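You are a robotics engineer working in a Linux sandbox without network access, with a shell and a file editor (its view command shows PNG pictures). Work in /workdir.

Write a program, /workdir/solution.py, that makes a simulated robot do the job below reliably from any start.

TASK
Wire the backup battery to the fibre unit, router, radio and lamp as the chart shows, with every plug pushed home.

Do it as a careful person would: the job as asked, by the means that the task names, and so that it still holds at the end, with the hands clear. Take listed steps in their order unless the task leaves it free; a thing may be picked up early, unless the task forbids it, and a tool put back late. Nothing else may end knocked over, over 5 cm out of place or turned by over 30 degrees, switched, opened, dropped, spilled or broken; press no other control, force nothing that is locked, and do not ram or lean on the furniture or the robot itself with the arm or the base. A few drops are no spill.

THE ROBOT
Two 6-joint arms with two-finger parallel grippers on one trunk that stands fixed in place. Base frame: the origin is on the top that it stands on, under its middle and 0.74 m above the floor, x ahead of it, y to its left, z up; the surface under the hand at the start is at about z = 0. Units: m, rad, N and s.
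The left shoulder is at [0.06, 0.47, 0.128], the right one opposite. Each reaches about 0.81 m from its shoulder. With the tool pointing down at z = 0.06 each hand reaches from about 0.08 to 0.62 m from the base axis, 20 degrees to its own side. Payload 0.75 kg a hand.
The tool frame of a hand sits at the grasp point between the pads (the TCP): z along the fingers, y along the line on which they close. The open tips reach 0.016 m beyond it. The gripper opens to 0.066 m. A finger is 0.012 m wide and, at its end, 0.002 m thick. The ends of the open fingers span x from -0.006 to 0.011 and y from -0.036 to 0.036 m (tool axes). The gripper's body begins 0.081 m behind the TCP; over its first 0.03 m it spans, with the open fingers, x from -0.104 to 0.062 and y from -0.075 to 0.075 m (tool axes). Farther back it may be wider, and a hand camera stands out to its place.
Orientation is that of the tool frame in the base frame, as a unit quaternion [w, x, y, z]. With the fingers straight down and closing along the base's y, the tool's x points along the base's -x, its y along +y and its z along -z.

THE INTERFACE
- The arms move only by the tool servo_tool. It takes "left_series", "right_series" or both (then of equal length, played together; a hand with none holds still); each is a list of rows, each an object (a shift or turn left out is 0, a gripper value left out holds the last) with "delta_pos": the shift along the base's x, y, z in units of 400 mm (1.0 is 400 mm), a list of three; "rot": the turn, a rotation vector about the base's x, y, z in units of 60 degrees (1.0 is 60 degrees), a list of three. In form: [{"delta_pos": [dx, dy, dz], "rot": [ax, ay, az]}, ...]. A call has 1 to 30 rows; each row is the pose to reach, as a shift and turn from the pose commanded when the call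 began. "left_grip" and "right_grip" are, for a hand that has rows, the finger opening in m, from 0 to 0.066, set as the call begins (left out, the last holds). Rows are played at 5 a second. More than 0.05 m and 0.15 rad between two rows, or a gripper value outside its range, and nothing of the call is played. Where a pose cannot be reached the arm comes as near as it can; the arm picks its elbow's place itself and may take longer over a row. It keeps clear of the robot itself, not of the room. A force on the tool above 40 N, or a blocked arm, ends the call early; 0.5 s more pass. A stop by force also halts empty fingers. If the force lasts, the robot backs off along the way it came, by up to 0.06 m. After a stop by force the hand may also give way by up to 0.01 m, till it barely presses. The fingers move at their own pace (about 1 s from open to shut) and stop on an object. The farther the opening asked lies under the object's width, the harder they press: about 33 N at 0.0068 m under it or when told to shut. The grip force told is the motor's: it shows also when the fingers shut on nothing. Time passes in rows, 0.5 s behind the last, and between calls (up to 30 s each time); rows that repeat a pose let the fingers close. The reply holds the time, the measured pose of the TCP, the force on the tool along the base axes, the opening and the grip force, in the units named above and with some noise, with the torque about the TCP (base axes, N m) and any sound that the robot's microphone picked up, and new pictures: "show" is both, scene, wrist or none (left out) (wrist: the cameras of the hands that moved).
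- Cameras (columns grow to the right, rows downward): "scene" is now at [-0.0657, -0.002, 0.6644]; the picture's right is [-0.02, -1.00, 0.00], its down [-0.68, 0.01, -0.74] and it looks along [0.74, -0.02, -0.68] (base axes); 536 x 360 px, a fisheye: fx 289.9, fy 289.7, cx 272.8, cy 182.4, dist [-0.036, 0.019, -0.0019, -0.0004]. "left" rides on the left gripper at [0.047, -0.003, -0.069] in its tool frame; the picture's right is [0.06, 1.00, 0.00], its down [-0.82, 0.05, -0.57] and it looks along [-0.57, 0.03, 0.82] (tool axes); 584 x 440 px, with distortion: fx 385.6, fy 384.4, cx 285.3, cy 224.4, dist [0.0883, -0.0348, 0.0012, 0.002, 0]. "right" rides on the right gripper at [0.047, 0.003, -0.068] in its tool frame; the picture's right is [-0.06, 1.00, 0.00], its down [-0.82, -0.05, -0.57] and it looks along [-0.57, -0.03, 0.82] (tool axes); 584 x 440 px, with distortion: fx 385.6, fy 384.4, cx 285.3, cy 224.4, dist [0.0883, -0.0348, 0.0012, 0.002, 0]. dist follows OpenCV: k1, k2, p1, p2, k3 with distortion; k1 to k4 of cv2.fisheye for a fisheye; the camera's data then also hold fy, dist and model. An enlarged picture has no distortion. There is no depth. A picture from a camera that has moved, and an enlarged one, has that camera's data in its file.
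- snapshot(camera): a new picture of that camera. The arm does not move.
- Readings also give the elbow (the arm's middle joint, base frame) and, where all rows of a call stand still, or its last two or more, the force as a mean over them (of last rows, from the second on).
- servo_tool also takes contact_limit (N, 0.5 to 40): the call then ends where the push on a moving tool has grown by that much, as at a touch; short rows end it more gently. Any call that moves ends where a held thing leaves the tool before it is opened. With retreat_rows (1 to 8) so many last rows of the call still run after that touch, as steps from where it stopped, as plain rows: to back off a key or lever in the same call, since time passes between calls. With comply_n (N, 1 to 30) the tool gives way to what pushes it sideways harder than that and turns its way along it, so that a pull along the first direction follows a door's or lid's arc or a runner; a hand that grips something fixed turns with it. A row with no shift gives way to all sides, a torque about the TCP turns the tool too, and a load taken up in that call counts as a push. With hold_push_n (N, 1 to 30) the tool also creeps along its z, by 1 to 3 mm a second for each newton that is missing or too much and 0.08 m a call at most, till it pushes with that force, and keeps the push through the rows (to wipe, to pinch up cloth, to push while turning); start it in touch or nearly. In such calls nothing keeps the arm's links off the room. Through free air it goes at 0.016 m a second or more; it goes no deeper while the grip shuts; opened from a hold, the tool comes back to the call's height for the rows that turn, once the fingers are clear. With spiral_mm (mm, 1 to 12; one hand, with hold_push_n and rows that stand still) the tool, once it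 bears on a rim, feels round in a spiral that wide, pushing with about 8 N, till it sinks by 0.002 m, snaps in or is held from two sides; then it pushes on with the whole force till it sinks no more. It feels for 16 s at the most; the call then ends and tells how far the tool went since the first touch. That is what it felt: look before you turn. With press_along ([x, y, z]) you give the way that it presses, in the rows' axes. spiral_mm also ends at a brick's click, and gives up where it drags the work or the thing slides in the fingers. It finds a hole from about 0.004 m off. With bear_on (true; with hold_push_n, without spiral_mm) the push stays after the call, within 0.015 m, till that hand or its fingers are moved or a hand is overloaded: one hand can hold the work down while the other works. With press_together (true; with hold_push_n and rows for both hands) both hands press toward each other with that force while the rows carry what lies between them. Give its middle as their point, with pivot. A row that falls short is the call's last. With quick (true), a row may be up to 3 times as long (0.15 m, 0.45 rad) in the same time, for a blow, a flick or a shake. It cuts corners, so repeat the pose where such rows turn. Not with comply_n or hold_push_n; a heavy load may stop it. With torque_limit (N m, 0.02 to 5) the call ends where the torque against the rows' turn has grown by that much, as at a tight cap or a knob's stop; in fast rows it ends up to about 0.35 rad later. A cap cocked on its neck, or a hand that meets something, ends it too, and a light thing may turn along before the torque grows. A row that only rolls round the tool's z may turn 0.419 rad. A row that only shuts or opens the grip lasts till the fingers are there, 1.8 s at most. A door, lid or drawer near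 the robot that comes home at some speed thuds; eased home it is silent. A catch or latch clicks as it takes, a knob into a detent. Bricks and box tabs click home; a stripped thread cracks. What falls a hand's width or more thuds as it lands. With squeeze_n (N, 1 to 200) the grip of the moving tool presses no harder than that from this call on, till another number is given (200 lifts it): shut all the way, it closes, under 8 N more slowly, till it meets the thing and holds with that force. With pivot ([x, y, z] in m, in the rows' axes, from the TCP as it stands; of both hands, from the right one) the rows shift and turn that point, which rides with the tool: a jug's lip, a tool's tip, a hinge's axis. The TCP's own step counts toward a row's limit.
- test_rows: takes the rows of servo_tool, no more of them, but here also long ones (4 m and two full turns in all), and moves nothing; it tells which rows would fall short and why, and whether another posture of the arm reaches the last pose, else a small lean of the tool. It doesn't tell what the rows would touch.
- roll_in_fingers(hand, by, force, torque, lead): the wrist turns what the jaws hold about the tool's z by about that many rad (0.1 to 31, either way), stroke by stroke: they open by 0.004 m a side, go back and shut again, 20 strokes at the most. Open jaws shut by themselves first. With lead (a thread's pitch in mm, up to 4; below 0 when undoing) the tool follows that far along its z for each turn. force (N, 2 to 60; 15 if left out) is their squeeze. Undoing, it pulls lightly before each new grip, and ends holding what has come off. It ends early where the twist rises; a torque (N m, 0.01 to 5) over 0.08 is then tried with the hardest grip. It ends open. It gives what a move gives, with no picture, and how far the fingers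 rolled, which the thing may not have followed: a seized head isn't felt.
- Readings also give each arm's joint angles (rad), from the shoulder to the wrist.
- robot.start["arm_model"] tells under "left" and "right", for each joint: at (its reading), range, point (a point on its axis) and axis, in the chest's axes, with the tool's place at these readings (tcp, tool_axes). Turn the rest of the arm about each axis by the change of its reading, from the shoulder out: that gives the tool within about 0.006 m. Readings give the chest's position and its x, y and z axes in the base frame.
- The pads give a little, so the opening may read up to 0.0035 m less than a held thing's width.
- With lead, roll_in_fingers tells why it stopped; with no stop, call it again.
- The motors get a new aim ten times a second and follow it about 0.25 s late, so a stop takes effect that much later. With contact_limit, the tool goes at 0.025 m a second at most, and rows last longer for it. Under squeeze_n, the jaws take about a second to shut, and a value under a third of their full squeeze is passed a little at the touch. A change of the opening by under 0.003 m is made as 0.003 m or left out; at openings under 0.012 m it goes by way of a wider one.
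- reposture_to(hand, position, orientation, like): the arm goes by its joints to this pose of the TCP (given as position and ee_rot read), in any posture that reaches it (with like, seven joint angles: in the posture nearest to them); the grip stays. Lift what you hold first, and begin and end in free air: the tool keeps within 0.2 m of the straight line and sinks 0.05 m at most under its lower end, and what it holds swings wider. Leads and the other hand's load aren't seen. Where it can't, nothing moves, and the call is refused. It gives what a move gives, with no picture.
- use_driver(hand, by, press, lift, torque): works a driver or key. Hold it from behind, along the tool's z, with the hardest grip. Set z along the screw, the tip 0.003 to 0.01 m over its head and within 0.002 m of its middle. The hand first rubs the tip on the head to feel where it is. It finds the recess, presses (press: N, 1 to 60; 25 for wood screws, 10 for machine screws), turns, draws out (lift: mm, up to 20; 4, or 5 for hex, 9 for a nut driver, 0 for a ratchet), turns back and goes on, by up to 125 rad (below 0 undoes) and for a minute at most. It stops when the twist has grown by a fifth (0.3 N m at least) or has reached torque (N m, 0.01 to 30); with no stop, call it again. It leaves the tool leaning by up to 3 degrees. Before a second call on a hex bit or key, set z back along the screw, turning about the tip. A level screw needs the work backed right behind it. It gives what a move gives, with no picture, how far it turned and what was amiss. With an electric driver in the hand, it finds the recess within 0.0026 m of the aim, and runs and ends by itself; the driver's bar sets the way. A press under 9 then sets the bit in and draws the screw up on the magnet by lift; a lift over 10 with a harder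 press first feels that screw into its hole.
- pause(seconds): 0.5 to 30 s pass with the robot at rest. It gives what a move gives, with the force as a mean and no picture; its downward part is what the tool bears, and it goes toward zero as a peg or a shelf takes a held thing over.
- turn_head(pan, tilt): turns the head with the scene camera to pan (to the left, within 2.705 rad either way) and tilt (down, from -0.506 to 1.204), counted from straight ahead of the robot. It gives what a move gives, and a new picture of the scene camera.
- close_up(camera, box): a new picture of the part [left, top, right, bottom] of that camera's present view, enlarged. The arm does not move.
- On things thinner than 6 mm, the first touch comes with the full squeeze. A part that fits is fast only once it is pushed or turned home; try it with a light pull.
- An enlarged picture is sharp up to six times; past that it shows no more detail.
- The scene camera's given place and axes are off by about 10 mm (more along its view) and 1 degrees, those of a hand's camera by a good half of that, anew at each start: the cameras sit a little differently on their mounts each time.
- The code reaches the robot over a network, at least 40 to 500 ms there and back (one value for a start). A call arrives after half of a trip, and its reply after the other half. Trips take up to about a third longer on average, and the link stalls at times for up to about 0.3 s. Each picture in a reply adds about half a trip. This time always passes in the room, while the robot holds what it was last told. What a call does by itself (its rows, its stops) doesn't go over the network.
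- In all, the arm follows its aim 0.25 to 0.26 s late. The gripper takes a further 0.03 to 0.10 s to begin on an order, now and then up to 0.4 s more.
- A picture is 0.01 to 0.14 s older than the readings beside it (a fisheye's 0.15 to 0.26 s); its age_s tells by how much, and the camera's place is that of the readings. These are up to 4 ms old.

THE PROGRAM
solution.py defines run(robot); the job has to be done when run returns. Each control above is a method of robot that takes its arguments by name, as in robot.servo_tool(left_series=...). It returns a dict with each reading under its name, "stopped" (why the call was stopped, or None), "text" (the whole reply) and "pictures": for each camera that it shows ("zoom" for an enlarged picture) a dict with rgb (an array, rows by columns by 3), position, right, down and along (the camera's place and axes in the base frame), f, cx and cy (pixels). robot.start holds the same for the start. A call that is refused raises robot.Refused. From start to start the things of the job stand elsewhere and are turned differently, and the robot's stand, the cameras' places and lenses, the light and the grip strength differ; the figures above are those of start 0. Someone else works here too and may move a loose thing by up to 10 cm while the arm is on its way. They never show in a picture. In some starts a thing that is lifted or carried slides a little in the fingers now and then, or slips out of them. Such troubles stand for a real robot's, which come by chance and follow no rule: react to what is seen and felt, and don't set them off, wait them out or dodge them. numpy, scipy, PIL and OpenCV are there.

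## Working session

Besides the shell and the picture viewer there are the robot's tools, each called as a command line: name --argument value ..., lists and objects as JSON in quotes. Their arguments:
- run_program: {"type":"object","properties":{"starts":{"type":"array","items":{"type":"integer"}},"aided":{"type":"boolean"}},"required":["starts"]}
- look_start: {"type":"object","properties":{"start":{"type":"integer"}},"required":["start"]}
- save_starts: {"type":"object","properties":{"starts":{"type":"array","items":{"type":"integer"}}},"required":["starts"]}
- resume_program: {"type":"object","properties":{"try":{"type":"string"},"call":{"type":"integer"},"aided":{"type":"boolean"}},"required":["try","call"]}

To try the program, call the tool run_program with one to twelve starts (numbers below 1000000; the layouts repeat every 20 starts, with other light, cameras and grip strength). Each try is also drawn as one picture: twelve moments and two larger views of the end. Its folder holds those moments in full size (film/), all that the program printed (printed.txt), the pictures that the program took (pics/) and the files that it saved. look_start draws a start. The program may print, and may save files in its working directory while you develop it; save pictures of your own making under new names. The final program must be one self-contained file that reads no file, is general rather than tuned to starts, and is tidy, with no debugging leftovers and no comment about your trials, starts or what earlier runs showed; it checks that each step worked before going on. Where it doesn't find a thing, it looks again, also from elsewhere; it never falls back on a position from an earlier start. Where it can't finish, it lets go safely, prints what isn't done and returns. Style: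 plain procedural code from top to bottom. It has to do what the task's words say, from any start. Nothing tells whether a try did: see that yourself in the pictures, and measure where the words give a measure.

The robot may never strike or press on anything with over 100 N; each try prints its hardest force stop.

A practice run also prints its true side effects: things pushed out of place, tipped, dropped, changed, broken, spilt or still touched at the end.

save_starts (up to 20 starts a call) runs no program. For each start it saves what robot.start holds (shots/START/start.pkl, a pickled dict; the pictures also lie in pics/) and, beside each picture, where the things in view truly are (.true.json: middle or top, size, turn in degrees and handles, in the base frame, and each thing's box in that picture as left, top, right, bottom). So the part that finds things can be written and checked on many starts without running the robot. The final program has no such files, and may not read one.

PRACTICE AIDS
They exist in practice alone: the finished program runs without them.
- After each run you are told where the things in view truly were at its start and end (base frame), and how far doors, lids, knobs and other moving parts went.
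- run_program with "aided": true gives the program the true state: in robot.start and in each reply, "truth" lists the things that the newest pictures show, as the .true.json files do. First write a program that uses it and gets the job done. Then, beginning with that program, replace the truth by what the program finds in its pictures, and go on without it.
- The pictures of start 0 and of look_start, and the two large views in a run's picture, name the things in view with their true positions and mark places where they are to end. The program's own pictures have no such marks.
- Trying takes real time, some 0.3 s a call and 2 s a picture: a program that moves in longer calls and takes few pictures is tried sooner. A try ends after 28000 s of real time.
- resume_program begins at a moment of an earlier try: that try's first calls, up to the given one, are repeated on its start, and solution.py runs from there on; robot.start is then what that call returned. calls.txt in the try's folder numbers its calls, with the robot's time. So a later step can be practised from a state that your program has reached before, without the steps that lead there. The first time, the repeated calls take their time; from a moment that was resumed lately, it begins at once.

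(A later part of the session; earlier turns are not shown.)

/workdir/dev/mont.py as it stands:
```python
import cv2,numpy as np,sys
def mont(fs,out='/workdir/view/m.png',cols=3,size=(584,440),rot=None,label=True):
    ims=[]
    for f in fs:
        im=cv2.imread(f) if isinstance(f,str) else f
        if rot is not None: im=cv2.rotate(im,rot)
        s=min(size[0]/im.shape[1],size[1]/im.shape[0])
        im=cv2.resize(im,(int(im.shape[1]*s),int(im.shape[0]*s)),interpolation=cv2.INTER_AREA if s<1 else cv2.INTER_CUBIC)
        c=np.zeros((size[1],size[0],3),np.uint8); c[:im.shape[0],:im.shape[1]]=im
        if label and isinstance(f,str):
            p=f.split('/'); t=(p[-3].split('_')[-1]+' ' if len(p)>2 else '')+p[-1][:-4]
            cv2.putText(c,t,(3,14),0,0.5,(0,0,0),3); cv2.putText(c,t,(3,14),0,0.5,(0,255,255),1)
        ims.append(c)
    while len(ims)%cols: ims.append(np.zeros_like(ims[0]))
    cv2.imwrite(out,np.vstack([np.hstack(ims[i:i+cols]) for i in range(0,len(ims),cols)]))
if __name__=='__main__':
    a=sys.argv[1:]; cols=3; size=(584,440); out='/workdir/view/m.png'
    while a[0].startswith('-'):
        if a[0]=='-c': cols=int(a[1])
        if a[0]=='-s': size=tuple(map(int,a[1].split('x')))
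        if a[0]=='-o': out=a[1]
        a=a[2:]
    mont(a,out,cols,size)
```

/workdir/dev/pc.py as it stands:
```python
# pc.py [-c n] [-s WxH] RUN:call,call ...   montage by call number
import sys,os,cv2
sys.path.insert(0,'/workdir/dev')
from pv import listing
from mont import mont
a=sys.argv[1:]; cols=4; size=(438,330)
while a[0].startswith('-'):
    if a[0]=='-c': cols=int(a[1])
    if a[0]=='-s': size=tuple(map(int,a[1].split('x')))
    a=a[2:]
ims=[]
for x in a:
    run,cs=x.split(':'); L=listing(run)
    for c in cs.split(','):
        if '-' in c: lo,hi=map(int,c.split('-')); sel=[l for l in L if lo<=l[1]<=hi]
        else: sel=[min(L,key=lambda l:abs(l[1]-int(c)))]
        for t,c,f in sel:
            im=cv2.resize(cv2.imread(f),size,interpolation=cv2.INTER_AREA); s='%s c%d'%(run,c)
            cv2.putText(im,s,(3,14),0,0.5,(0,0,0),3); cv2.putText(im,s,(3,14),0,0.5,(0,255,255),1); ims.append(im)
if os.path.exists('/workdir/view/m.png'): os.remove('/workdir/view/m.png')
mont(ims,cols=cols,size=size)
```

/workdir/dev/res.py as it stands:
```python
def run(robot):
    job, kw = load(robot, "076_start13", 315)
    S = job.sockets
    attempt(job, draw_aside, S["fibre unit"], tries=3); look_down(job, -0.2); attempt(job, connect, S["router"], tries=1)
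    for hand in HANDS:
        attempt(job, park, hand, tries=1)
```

resume_program --try "076_start13" --call 315 --aided true

```text
start 13: the program ran to its end; ended at 568 s after 36 calls; force stops 2, the hardest at 40 N; side effects: none; picture: runs/081_start13/film.png
truly, at the start (base frame, m): yellow lead middle [0.327, 0.06, 0.003]; yellow round plug middle [0.315, 0.306, 0.006], turned 3.0 degrees; yellow round plug middle [0.34, -0.185, 0.006], turned -177.0 degrees; blue lead middle [0.447, -0.085, 0.003]; blue round plug middle [0.468, 0.16, 0.006], turned -5.0 degrees; blue round plug middle [0.426, -0.33, 0.006], turned 175.0 degrees; white lead middle [0.52, -0.004, 0.003]; white flat plug middle [0.49, -0.247, 0.005], turned 173.0 degrees; white small flat plug middle [0.551, 0.239, 0.005], turned -7.0 degrees; orange lead middle [0.384, -0.09, 0.003]; orange flat plug middle [0.369, -0.336, 0.005], turned 177.0 degrees; orange round plug middle [0.399, 0.155, 0.006], turned -3.0 degrees
truly, at the end (base frame, m): yellow lead middle [0.455, -0.373, 0.004]; yellow round plug middle [0.374, -0.165, 0.008], turned 35.0 degrees; yellow round plug middle [0.354, -0.515, 0.006], turned 82.0 degrees; blue lead middle [0.398, -0.116, 0.016]; blue round plug middle [0.279, -0.045, 0.042], turned 90.0 degrees; blue round plug middle [0.28, -0.225, 0.041], turned 88.0 degrees; white lead middle [0.52, -0.004, 0.003]; white flat plug middle [0.49, -0.247, 0.005], turned 173.0 degrees; white small flat plug middle [0.551, 0.239, 0.005], turned -7.0 degrees; orange lead middle [0.384, -0.091, 0.003]; orange flat plug middle [0.369, -0.336, 0.005], turned 177.0 degrees; orange round plug middle [0.399, 0.155, 0.006], turned -3.0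 degrees
```

```bash
cd /workdir && grep -a "orange round" runs/080_start16/truth.txt | sed -E 's/^([0-9]+) .*orange round ([^;]*).*/\1 \2/' | uniq -f1 | head -12;  awk '$1>=567 && $1<=580' runs/080_start16/servo.txt | awk '{printf "%d:%.0f,%.0f,%.0f ",$1,$16,$17,$18}'; echo; cut -c1-190 runs/081_start13/trace.txt | sed -E "s/\{'hand.*\} //" | grep -av "  behind [0-9]" | head; python3 dev/pc.py -c 4 -s 438x330 080_start16:568,571,582,598,600,643 081_start13:322,342
```

```text
563 [0.318, 0.172, 0.006] y-1 t90 h13
574 [0.314, 0.173, 0.006] y0 t90 h13
575 [0.281, 0.171, 0.006] y15 t90 h13
567:1,-0,4 570:2,-1,4 572:-4,5,1 573:9,-9,-3 574:8,-9,-3 575:4,-3,-1 576:-6,6,2 577:-2,1,4 578:-6,7,-1 580:8,-9,2 
317 499 look right -0.3155 [[0.3373 -0.1855 1.349]]
318 499 recognise yellow round 1.508 0.866 lead 1.508 [0.338 -0.1867 0.013] bearing -84.29 tilt [3.662 -0.2174] 0.006 0
320 503 shift [0.338 -0.1867 0.013] -84.29 to [0.3623 -0.5155 0.006] 170 {'hand': 'right', 'facing': 0, 'pitch': 0, 'roll': 0}
323 507 recognise yellow round 1.351 0.8417 lead 1.351 [0.3395 -0.1815 0.008] bearing -85.78 tilt [0.5851 2.841] 0.006 0
323 507 pick CROSSEDyellow round [0.3395 -0.1815 0.008] -85.78 -0.009 [6 0] [0 0] 
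325 510 recognise yellow round 1.324 0.8479 lead 1.324 [0.3394 -0.1823 0.008] bearing -85.86 tilt [0.299 3.969] 0.006 0
328 516  down [0.554 0.6063 -1.643] 0.018
333 530  trail [0.514 -0.5423 0.066] [0.3663 -0.5162 0.016]
342 554 == connect router 553.9
344 558 inspect router 0.9308 [11.75 -1.448 -2.809] [-0.015 -1.787 0.9336]
```

View /workdir/view/m.png

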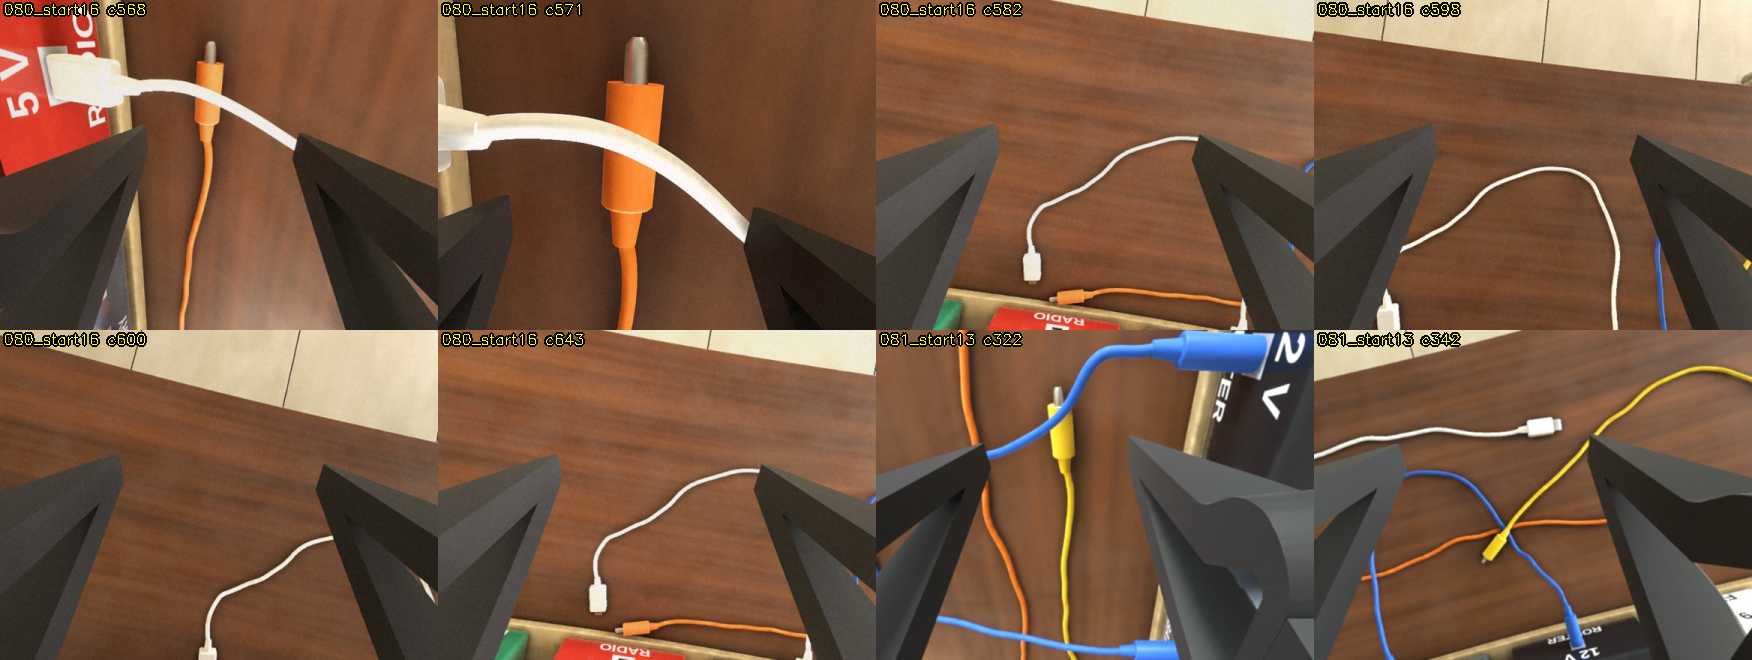

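```bash
cd /workdir && ls src dev | head -150 && wc -l src/*.py && cat dev/b.sh dev/res.sh
```

```text
dev:
a1.py
a2.py
a3.py
a4.py
a5.py
a6.py
a7.py
a8.py
b.sh
ba.pkl
ba.py
bright.py
cam.py
d1.py
d2.py
d3.py
d4.py
dr.py
driver.py
e1.py
e10.py
e11.py
e12.py
e13.py
e2.py
e20.py
e21.py
e3.py
e4.py
e5.py
e6.py
e7.py
e8.py
e9.py
fits0.pkl
fits1.pkl
fr.py
hang.py
kin.py
kin2.py
look.py
looks43.pkl
looks44.pkl
mk.sh
mkset.py
mont.py
off.py
pc.py
plot.py
pv.py
res.py
res.sh
sd.py
se.py
set_031_start1.pkl
set_a.pkl
sf.py
sm.sh
strips.pkl
sub.py
sv.py
sw.py
sx.py
t1.py
t10.py
t11.py
t12.py
t13.py
t14.py
t15.py
t16.py
t17.py
t18.py
t19.py
t2.py
t20.py
t21.py
t22.py
t23.py
t24.py
t25.py
t26.py
t27.py
t28.py
t29.py
t3.py
t30.py
t31.py
t32.py
t33.py
t34.py
t35.py
t36.py
t37.py
t38.py
t39.py
t4.py
t40.py
t41.py
t42.py
t43.py
t44.py
t45.py
t46.py
t47.py
t48.py
t49.py
t5.py
t50.py
t51.py
t52.py
t53.py
t54.py
t55.py
t56.py
t57.py
t58.py
t6.py
t60.py
t61.py
t62.py
t63.py
t64.py
t65.py
t66.py
t67.py
t7.py
t70.py
t71.py
t72.py
t73.py
t74.py
t75.py
t77.py
t78.py
t79.py
t8.py
t80.py
t81.py
t82.py
t9.py
tr.sh
trace.py
xj.py
xlib.py
xvis.py

src:
p0_head.py
   26 src/p0_head.py
  206 src/p1_arm.py
   76 src/p2_cam.py
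  184 src/p3_fit.py
   63 src/p4_room.py
  190 src/p5_table.py
  130 src/p6_board.py
  437 src/p7_pick.py
  259 src/p8_push.py
  254 src/p9_main.py
 1825 total
#!/bin/bash
cd /workdir; cat src/p*.py "${@/#/dev/}" > solution.py; python3 -c "exec(open('solution.py').read())" && (python3 -m pyflakes solution.py 2>/dev/null | head; true)
#!/bin/bash
# res.sh RUN CALL 'python statements'
cd /workdir; printf 'def run(robot):\n    job, kw = load(robot, "%s", %s)\n    S = job.sockets\n    %s\n    for hand in HANDS:\n        attempt(job, park, hand, tries=1)\n' "$1" "$2" "$3" > dev/res.py; bash dev/b.sh trace.py $4 res.py
```

```bash
cd /workdir && cat src/p9_main.py
```

```text
# ---------------------------------------------------------------- reading the chart

# The chart's colours, as parts of its paper's white. Each row has a port, a lead's stripe and a device's label.
STRIPES = {'yellow': (0.97, 0.83, 0.2), 'blue': (0.22, 0.38, 0.8), 'white': (1.02, 1.02, 1.05), 'orange': (1.0, 0.52, 0.2)}
LABELS = {'fibre unit': (1.02, 1.02, 1.05), 'router': (0.18, 0.18, 0.2), 'radio': (0.85, 0.24, 0.22), 'lamp': (0.22, 0.55, 0.38)}
PORT_COLUMN = (0.47, 0.5, 0.55)


def best_order(rows):
    """For each cell, the best sum that gives each row one name of its own, and the number of that order."""
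    sums = np.array([sum(rows[name][row] for row, name in enumerate(order)) for order in permutations(rows)])
    return sums.max(0), sums.argmax(0)


def match_chart(job, view):
    """Lay four rows over the chart, at all places and slants; gives the best match and its rows."""
    best = (0.0, None)
    for slant in np.linspace(-0.12, 0.12, 7):
        across, height = np.meshgrid(np.arange(-0.2, 0.22, 0.004), np.arange(0.44, 0.08, -0.001))
        height = height + slant * across
        points = np.stack([-0.19 - 0.36 * (height - 0.26), across, height], -1)
        rgb = sample(view.smooth, project(view, placed(points, job.board.place, job.board.axes)))
        rgb = rgb / np.percentile(rgb[110:250, 35:70], 70, axis=(0, 1))

        def rows(colour, size, aside, pitch):
            likeness = cv2.blur(np.exp(-((rgb - colour) ** 2).sum(-1) / 0.08), size)
            return [np.roll(likeness, (-row * pitch, -aside), (0, 1))[30:170, 25:80] for row in range(4)]

        for pitch in range(39, 49):
            leads, lead_order = best_order({name: rows(colour, (20, 3), 0, pitch) for name, colour in STRIPES.items()})
            devices, device_order = best_order({name: rows(colour, (6, 24), 25, pitch) for name, colour in LABELS.items()})
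            total = (leads + devices + sum(rows(PORT_COLUMN, (5, 40), -24, pitch))) / 12
            cell = np.unravel_index(total.argmax(), total.shape)
            if total[cell] > best[0]:
                best = (total[cell], list(zip(PORTS, list(permutations(STRIPES))[lead_order[cell]],
                                              list(permutations(LABELS))[device_order[cell]])))
    return best


def read_chart(job):
    """Gives the chart's rows: port, colour of the lead and device."""
    middle = placed([-0.19, 0.01, 0.26], job.board.place, job.board.axes)
    for hand, across in (('left', 0.30), ('right', 0.30), ('left', 0.24), ('right', 0.24)):
        travel(job, hand, *aim_camera(job, hand, np.array([0.49, across * SIDE[hand], 0.25]), middle, 40 * SIDE[hand]),
               grip=WIDE_OPEN, heights=(0.2,))
        score, rows = match_chart(job, snapshot(job, hand))
        trace('chart', score, rows)
        if score > 0.55:
            return rows
    raise Setback('the chart cannot be read')


# ---------------------------------------------------------------- the job

# How far to the side each device's plug is laid at first.
DRAWS = {'router': 0.42, 'fibre unit': 0.5, 'radio': 0.42, 'lamp': 0.5}


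def recover(job):
    """After a setback, lay down or leave what the hand holds, and draw the hand back."""
    hand = job.busy
    for _ in range(3) if hand else ():
        try:
            place, axes = tool_pose(job, hand)
            if job.holding == 'loose' and opening(job, hand) > 0.002:
                clear = place + X * max(0.0, job.board.place[0] + 0.1 - place[0])
                move(job, hand, (clear, axes), (np.r_[clear[:2], min(place[2], 0.022)], axes), pace=0.008)
            elif job.holding == 'plugged':
                move(job, hand, (place, axes))
            return let_go(job, hand, max(0.032, opening(job, hand)))
        except (Setback, job.robot.Refused):
            job.holding = None
            if tool_pose(job, hand)[0][2] > 0.06:
                with suppress(job.robot.Refused):
                    renew_command(job, hand)


def attempt(job, step, *arguments, tries):
    """Try a step till it says that it is done; gives whether it is."""
    job.glimpsed, job.setbacks = None, 0
    for _ in range(tries):
        try:
            if step(job, *arguments):
                return True
        except (Setback, job.robot.Refused) as setback:
            print('Setback:', setback)
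            trace('SETBACK', setback)
            job.setbacks += 1
            recover(job)
            if isinstance(setback, Lost):
                break
    return False


def lay_ready(job, plug, socket):
    """Lay a plug down before its socket, so that the hand that is to push it in can take it."""
    side = SIDE[socket.stances[0].hand]
    shoulder, wanted = SHOULDER * [1, side, 0], socket.place + 0.11 * X
    if side * plug.place[1] < 0:
        # It lies on the other hand's side, and changes hands in the middle.
        wanted[1] = side * min(side * wanted[1], 0.08)
    spots = free_spots(job, plug, wanted)
    good = [cell for cell in spots if all(pushing_grip(job, lying(plug.kind, cell + 0.03 * unit(cell - shoulder), turned), socket, 0.012)
                                          for turned in (180, 180 + 22 * side))]
    nearer = sorted(spots[::3], key=lambda cell: np.linalg.norm(cell - shoulder))
    # The lead swings the plug round as it is let go, so the swing that was seen last time is allowed for.
    if socket.laid:
        socket.swing = np.clip(wrap(bearing_of(plug.axes) - bearing_of(socket.laid.axes)), -60, 60)
    bearing = 180 + (35, 50, 20)[socket.lays % 3] * side - socket.swing
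    socket.lays += 1
    socket.laid = shift_plug(job, plug, socket, good + nearer, wrap(bearing - bearing_of(plug.axes)))
    socket.tried = False


def draw_aside(job, device):
    """Draw a lead by its device end to that side of the table, which brings its other end clear of the far side's leads."""
    side, port = np.sign(device.across), job.sockets[device.mate]
    far = [0.2, 0.6 * side, 0.125] if SIDE[port.stances[0].hand] == side else [0.2, 0.54 * side, 0.085]
    plug = find_plug(job, device)
    if device.kind == port.kind and side * plug.place[1] < 0 and side * plug.axes[1, 0] < -0.5:
        raise Lost('only one %s plug is in sight' % device.colour)
    device.lies = plug.place[1]
    if side * plug.place[1] < 0:
        lay_ready(job, plug, device)
        return False
    spots = free_spots(job, plug, placed([0.09, DRAWS[device.name] * side, 0], job.board.place, job.board.axes))
    port.lies = job.board.place[1] + 0.1 * side
    return shift_plug(job, plug, device, spots, wrap(180 + 10 * side - bearing_of(plug.axes)),
                      placed(far, job.board.place, job.board.axes))


def far_stretch(job, colour, anywhere):
    """A lead's last stretch before it runs over the table's edge; else None, or if any will do, its outermost stretch."""
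    best = (0.0 if anywhere else 0.5, None)
    for across in job.board.place[1] + np.arange(-0.48, 0.5, 0.16):
        _, table = look_down(job, across)
        ahead, aside, _ = np.moveaxis((table.cells - job.board.place) @ job.board.axes, -1, 0)
        outside = np.maximum(ahead - TABLE_FRONT, np.abs(aside) - TABLE_SIDE + 0.04)
        own = table.colours == COLOURS.index(colour)
        pieces = cv2.connectedComponents(cv2.dilate(own.astype(np.uint8), np.ones((7, 7))))[1] * own
        on_table = own & (outside < 0) & (ahead > 0.06)
        lead = on_table & (np.bincount(pieces[on_table], minlength=pieces.max() + 1)[pieces] > 100)
        hangs = np.isin(pieces, pieces[own & (outside > 0.025)])
        room = cv2.distanceTransform((own | (table.colours < 0)).astype(np.uint8), cv2.DIST_L2, 3) / 1000
        worth = lead * (np.minimum(room, 0.016) + np.where(hangs, 1 + 0.3 * outside, 0.1 * np.hypot(ahead, aside)))
        if worth.max() > best[0]:
            place = table.cells.reshape(-1, 3)[worth.argmax()]
            best = (worth.max(), altered(stretch_of(table, lead, lying('round', place, 180), place, 0.012), colour=colour))
    return best[1]


def fish_in(job, device, anywhere):
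    """Pinch a lead and draw it in, to bring a plug up over the table's edge or out of hiding; gives whether it could."""
    stretch = far_stretch(job, device.colour, anywhere)
    if not stretch:
        return False
    anchor, across = device if device.filled else job.sockets[device.mate], stretch.place[1]
    wanted, height = anchor.place + 0.09 * X, 0.15
    if not anchor.filled:
        # A loose lead slides back unless all of it has come up over the edge.
        wanted[1], height = across + np.copysign(0.35, across * (0.2 - abs(across))), 0.42
    take, laid, put = plan_shift(job, stretch, list(product(HANDS, (0, 180))), free_spots(job, stretch, wanted), 0)
    table = hover(job, stretch, take)
    stretch = stretch_of(table, table.colours == COLOURS.index(device.colour), stretch, stretch.place, 0.025)
    carry_cord(job, stretch, take, laid, put, -0.004, [np.array([wanted[0], across, height])])
    return True


def haul_in(job, device):
    """Pull a lead by its other end, since its device end is hidden or out of reach."""
    port = job.sockets[device.mate]
    port.lies = device.lies - 0.45 * np.sign(device.across)
    plug = find_plug(job, port)
    return shift_plug(job, plug, port, free_spots(job, plug, plug.place + 0.14 * plug.axes[:, 0]), 0)


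def connect(job, socket):
    """Take the next step towards a plug that is home in this socket; gives whether it is seen to be."""
    trace('== connect', socket.name, job.reading['time_s'])
    trace_state(job)
    seen = socket.hand and inspect(job, socket)
    socket.filled = bool(seen)
    if seen and seen.gap < socket.leeway:
        return True
    job.changes += 1
    if seen:
        push_from_behind(job, seen)
        if seen.gap < DOUBTFUL_GAP:
            socket.leeway = min(socket.leeway + 0.0002, DOUBTFUL_GAP)
        return False
    plug, mate = find_plug(job, socket), job.sockets[socket.mate]
    if socket.name in PORTS and socket.kind == mate.kind and not mate.filled and abs(plug.place[1] - mate.lies) < 0.06:
        raise Lost('only one %s plug is in sight' % socket.colour)
    # Where the last try went wrong from the place where the plug lay, it is first laid elsewhere.
    level = lying(plug.kind, plug.place, bearing_of(plug.axes))
    grip = None if socket.tried or on_edge(plug) else pushing_grip(job, level, socket, 0.008)
    socket.lies = plug.place[1]
    if grip:
        socket.tried = True
        held = held_now(job, grip.hand, pick_up(job, plug, grip, [PUSH_GRIP], firmly=True))
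        socket.lies, socket.laid = socket.place[1], None
        insert(job, grip, held, socket)
    else:
        lay_ready(job, plug, socket)
    return False


def survey(job):
    """Learn the cameras, find the sockets and give each its lead from the chart."""
    calibrate_cameras(job)
    find_board(job)
    find_sockets(job)
    for port, colour, device in read_chart(job):
        for socket, mate in ((job.sockets[port], device), (job.sockets[device], port)):
            vars(socket).update(colour=colour, mate=mate, hand=None, tried=False, lays=0, laid=None, swing=0.0, slants=[1, -1])
            socket.lies = job.board.place[1] + (0.3 * np.sign(socket.across) if mate == port else 0.0)
            socket.stances = stances(job, socket, PUSH_GRIP, LEANS if socket.kind == 'round' else [0])
            trace(socket.name, colour, [(grip.hand, grip.pitch, grip.lean) for grip in socket.stances])
    return True


def wire(job, device):
    """Take one lead to its port and its device; gives whether both plugs are seen to be home."""
    port = job.sockets[device.mate]
    for _ in range(0 if port.filled or device.filled else 3):
        if attempt(job, draw_aside, device, tries=3):
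            break
        if not attempt(job, fish_in, device, False, tries=1):
            attempt(job, haul_in, device, tries=2)
    for _ in range(3):
        port_home = attempt(job, connect, port, tries=10)
        if attempt(job, connect, device, tries=10) and (port_home or attempt(job, connect, port, tries=10)):
            return True
        if not attempt(job, fish_in, device, not (port.hand and device.hand), tries=1):
            break
    return False


def run(robot):
    job = new_job(robot)
    for hand in HANDS:
        take_command(job, hand, *park_pose(hand))
    undone = list(DRAWS)
    if attempt(job, survey, tries=2):
        trace_state(job)
        # Handling one lead can loosen another, so the last round is one in which nothing had to be touched.
        for _ in range(5):
            job.changes = 0
            undone = [name for name in DRAWS if not wire(job, job.sockets[name])]
            if not job.changes:
                break
    for hand in HANDS:
        attempt(job, park, hand, tries=1)
    print('Not done: the leads to the ' + ', the '.join(undone) if undone else 'All eight plugs are home.')
```

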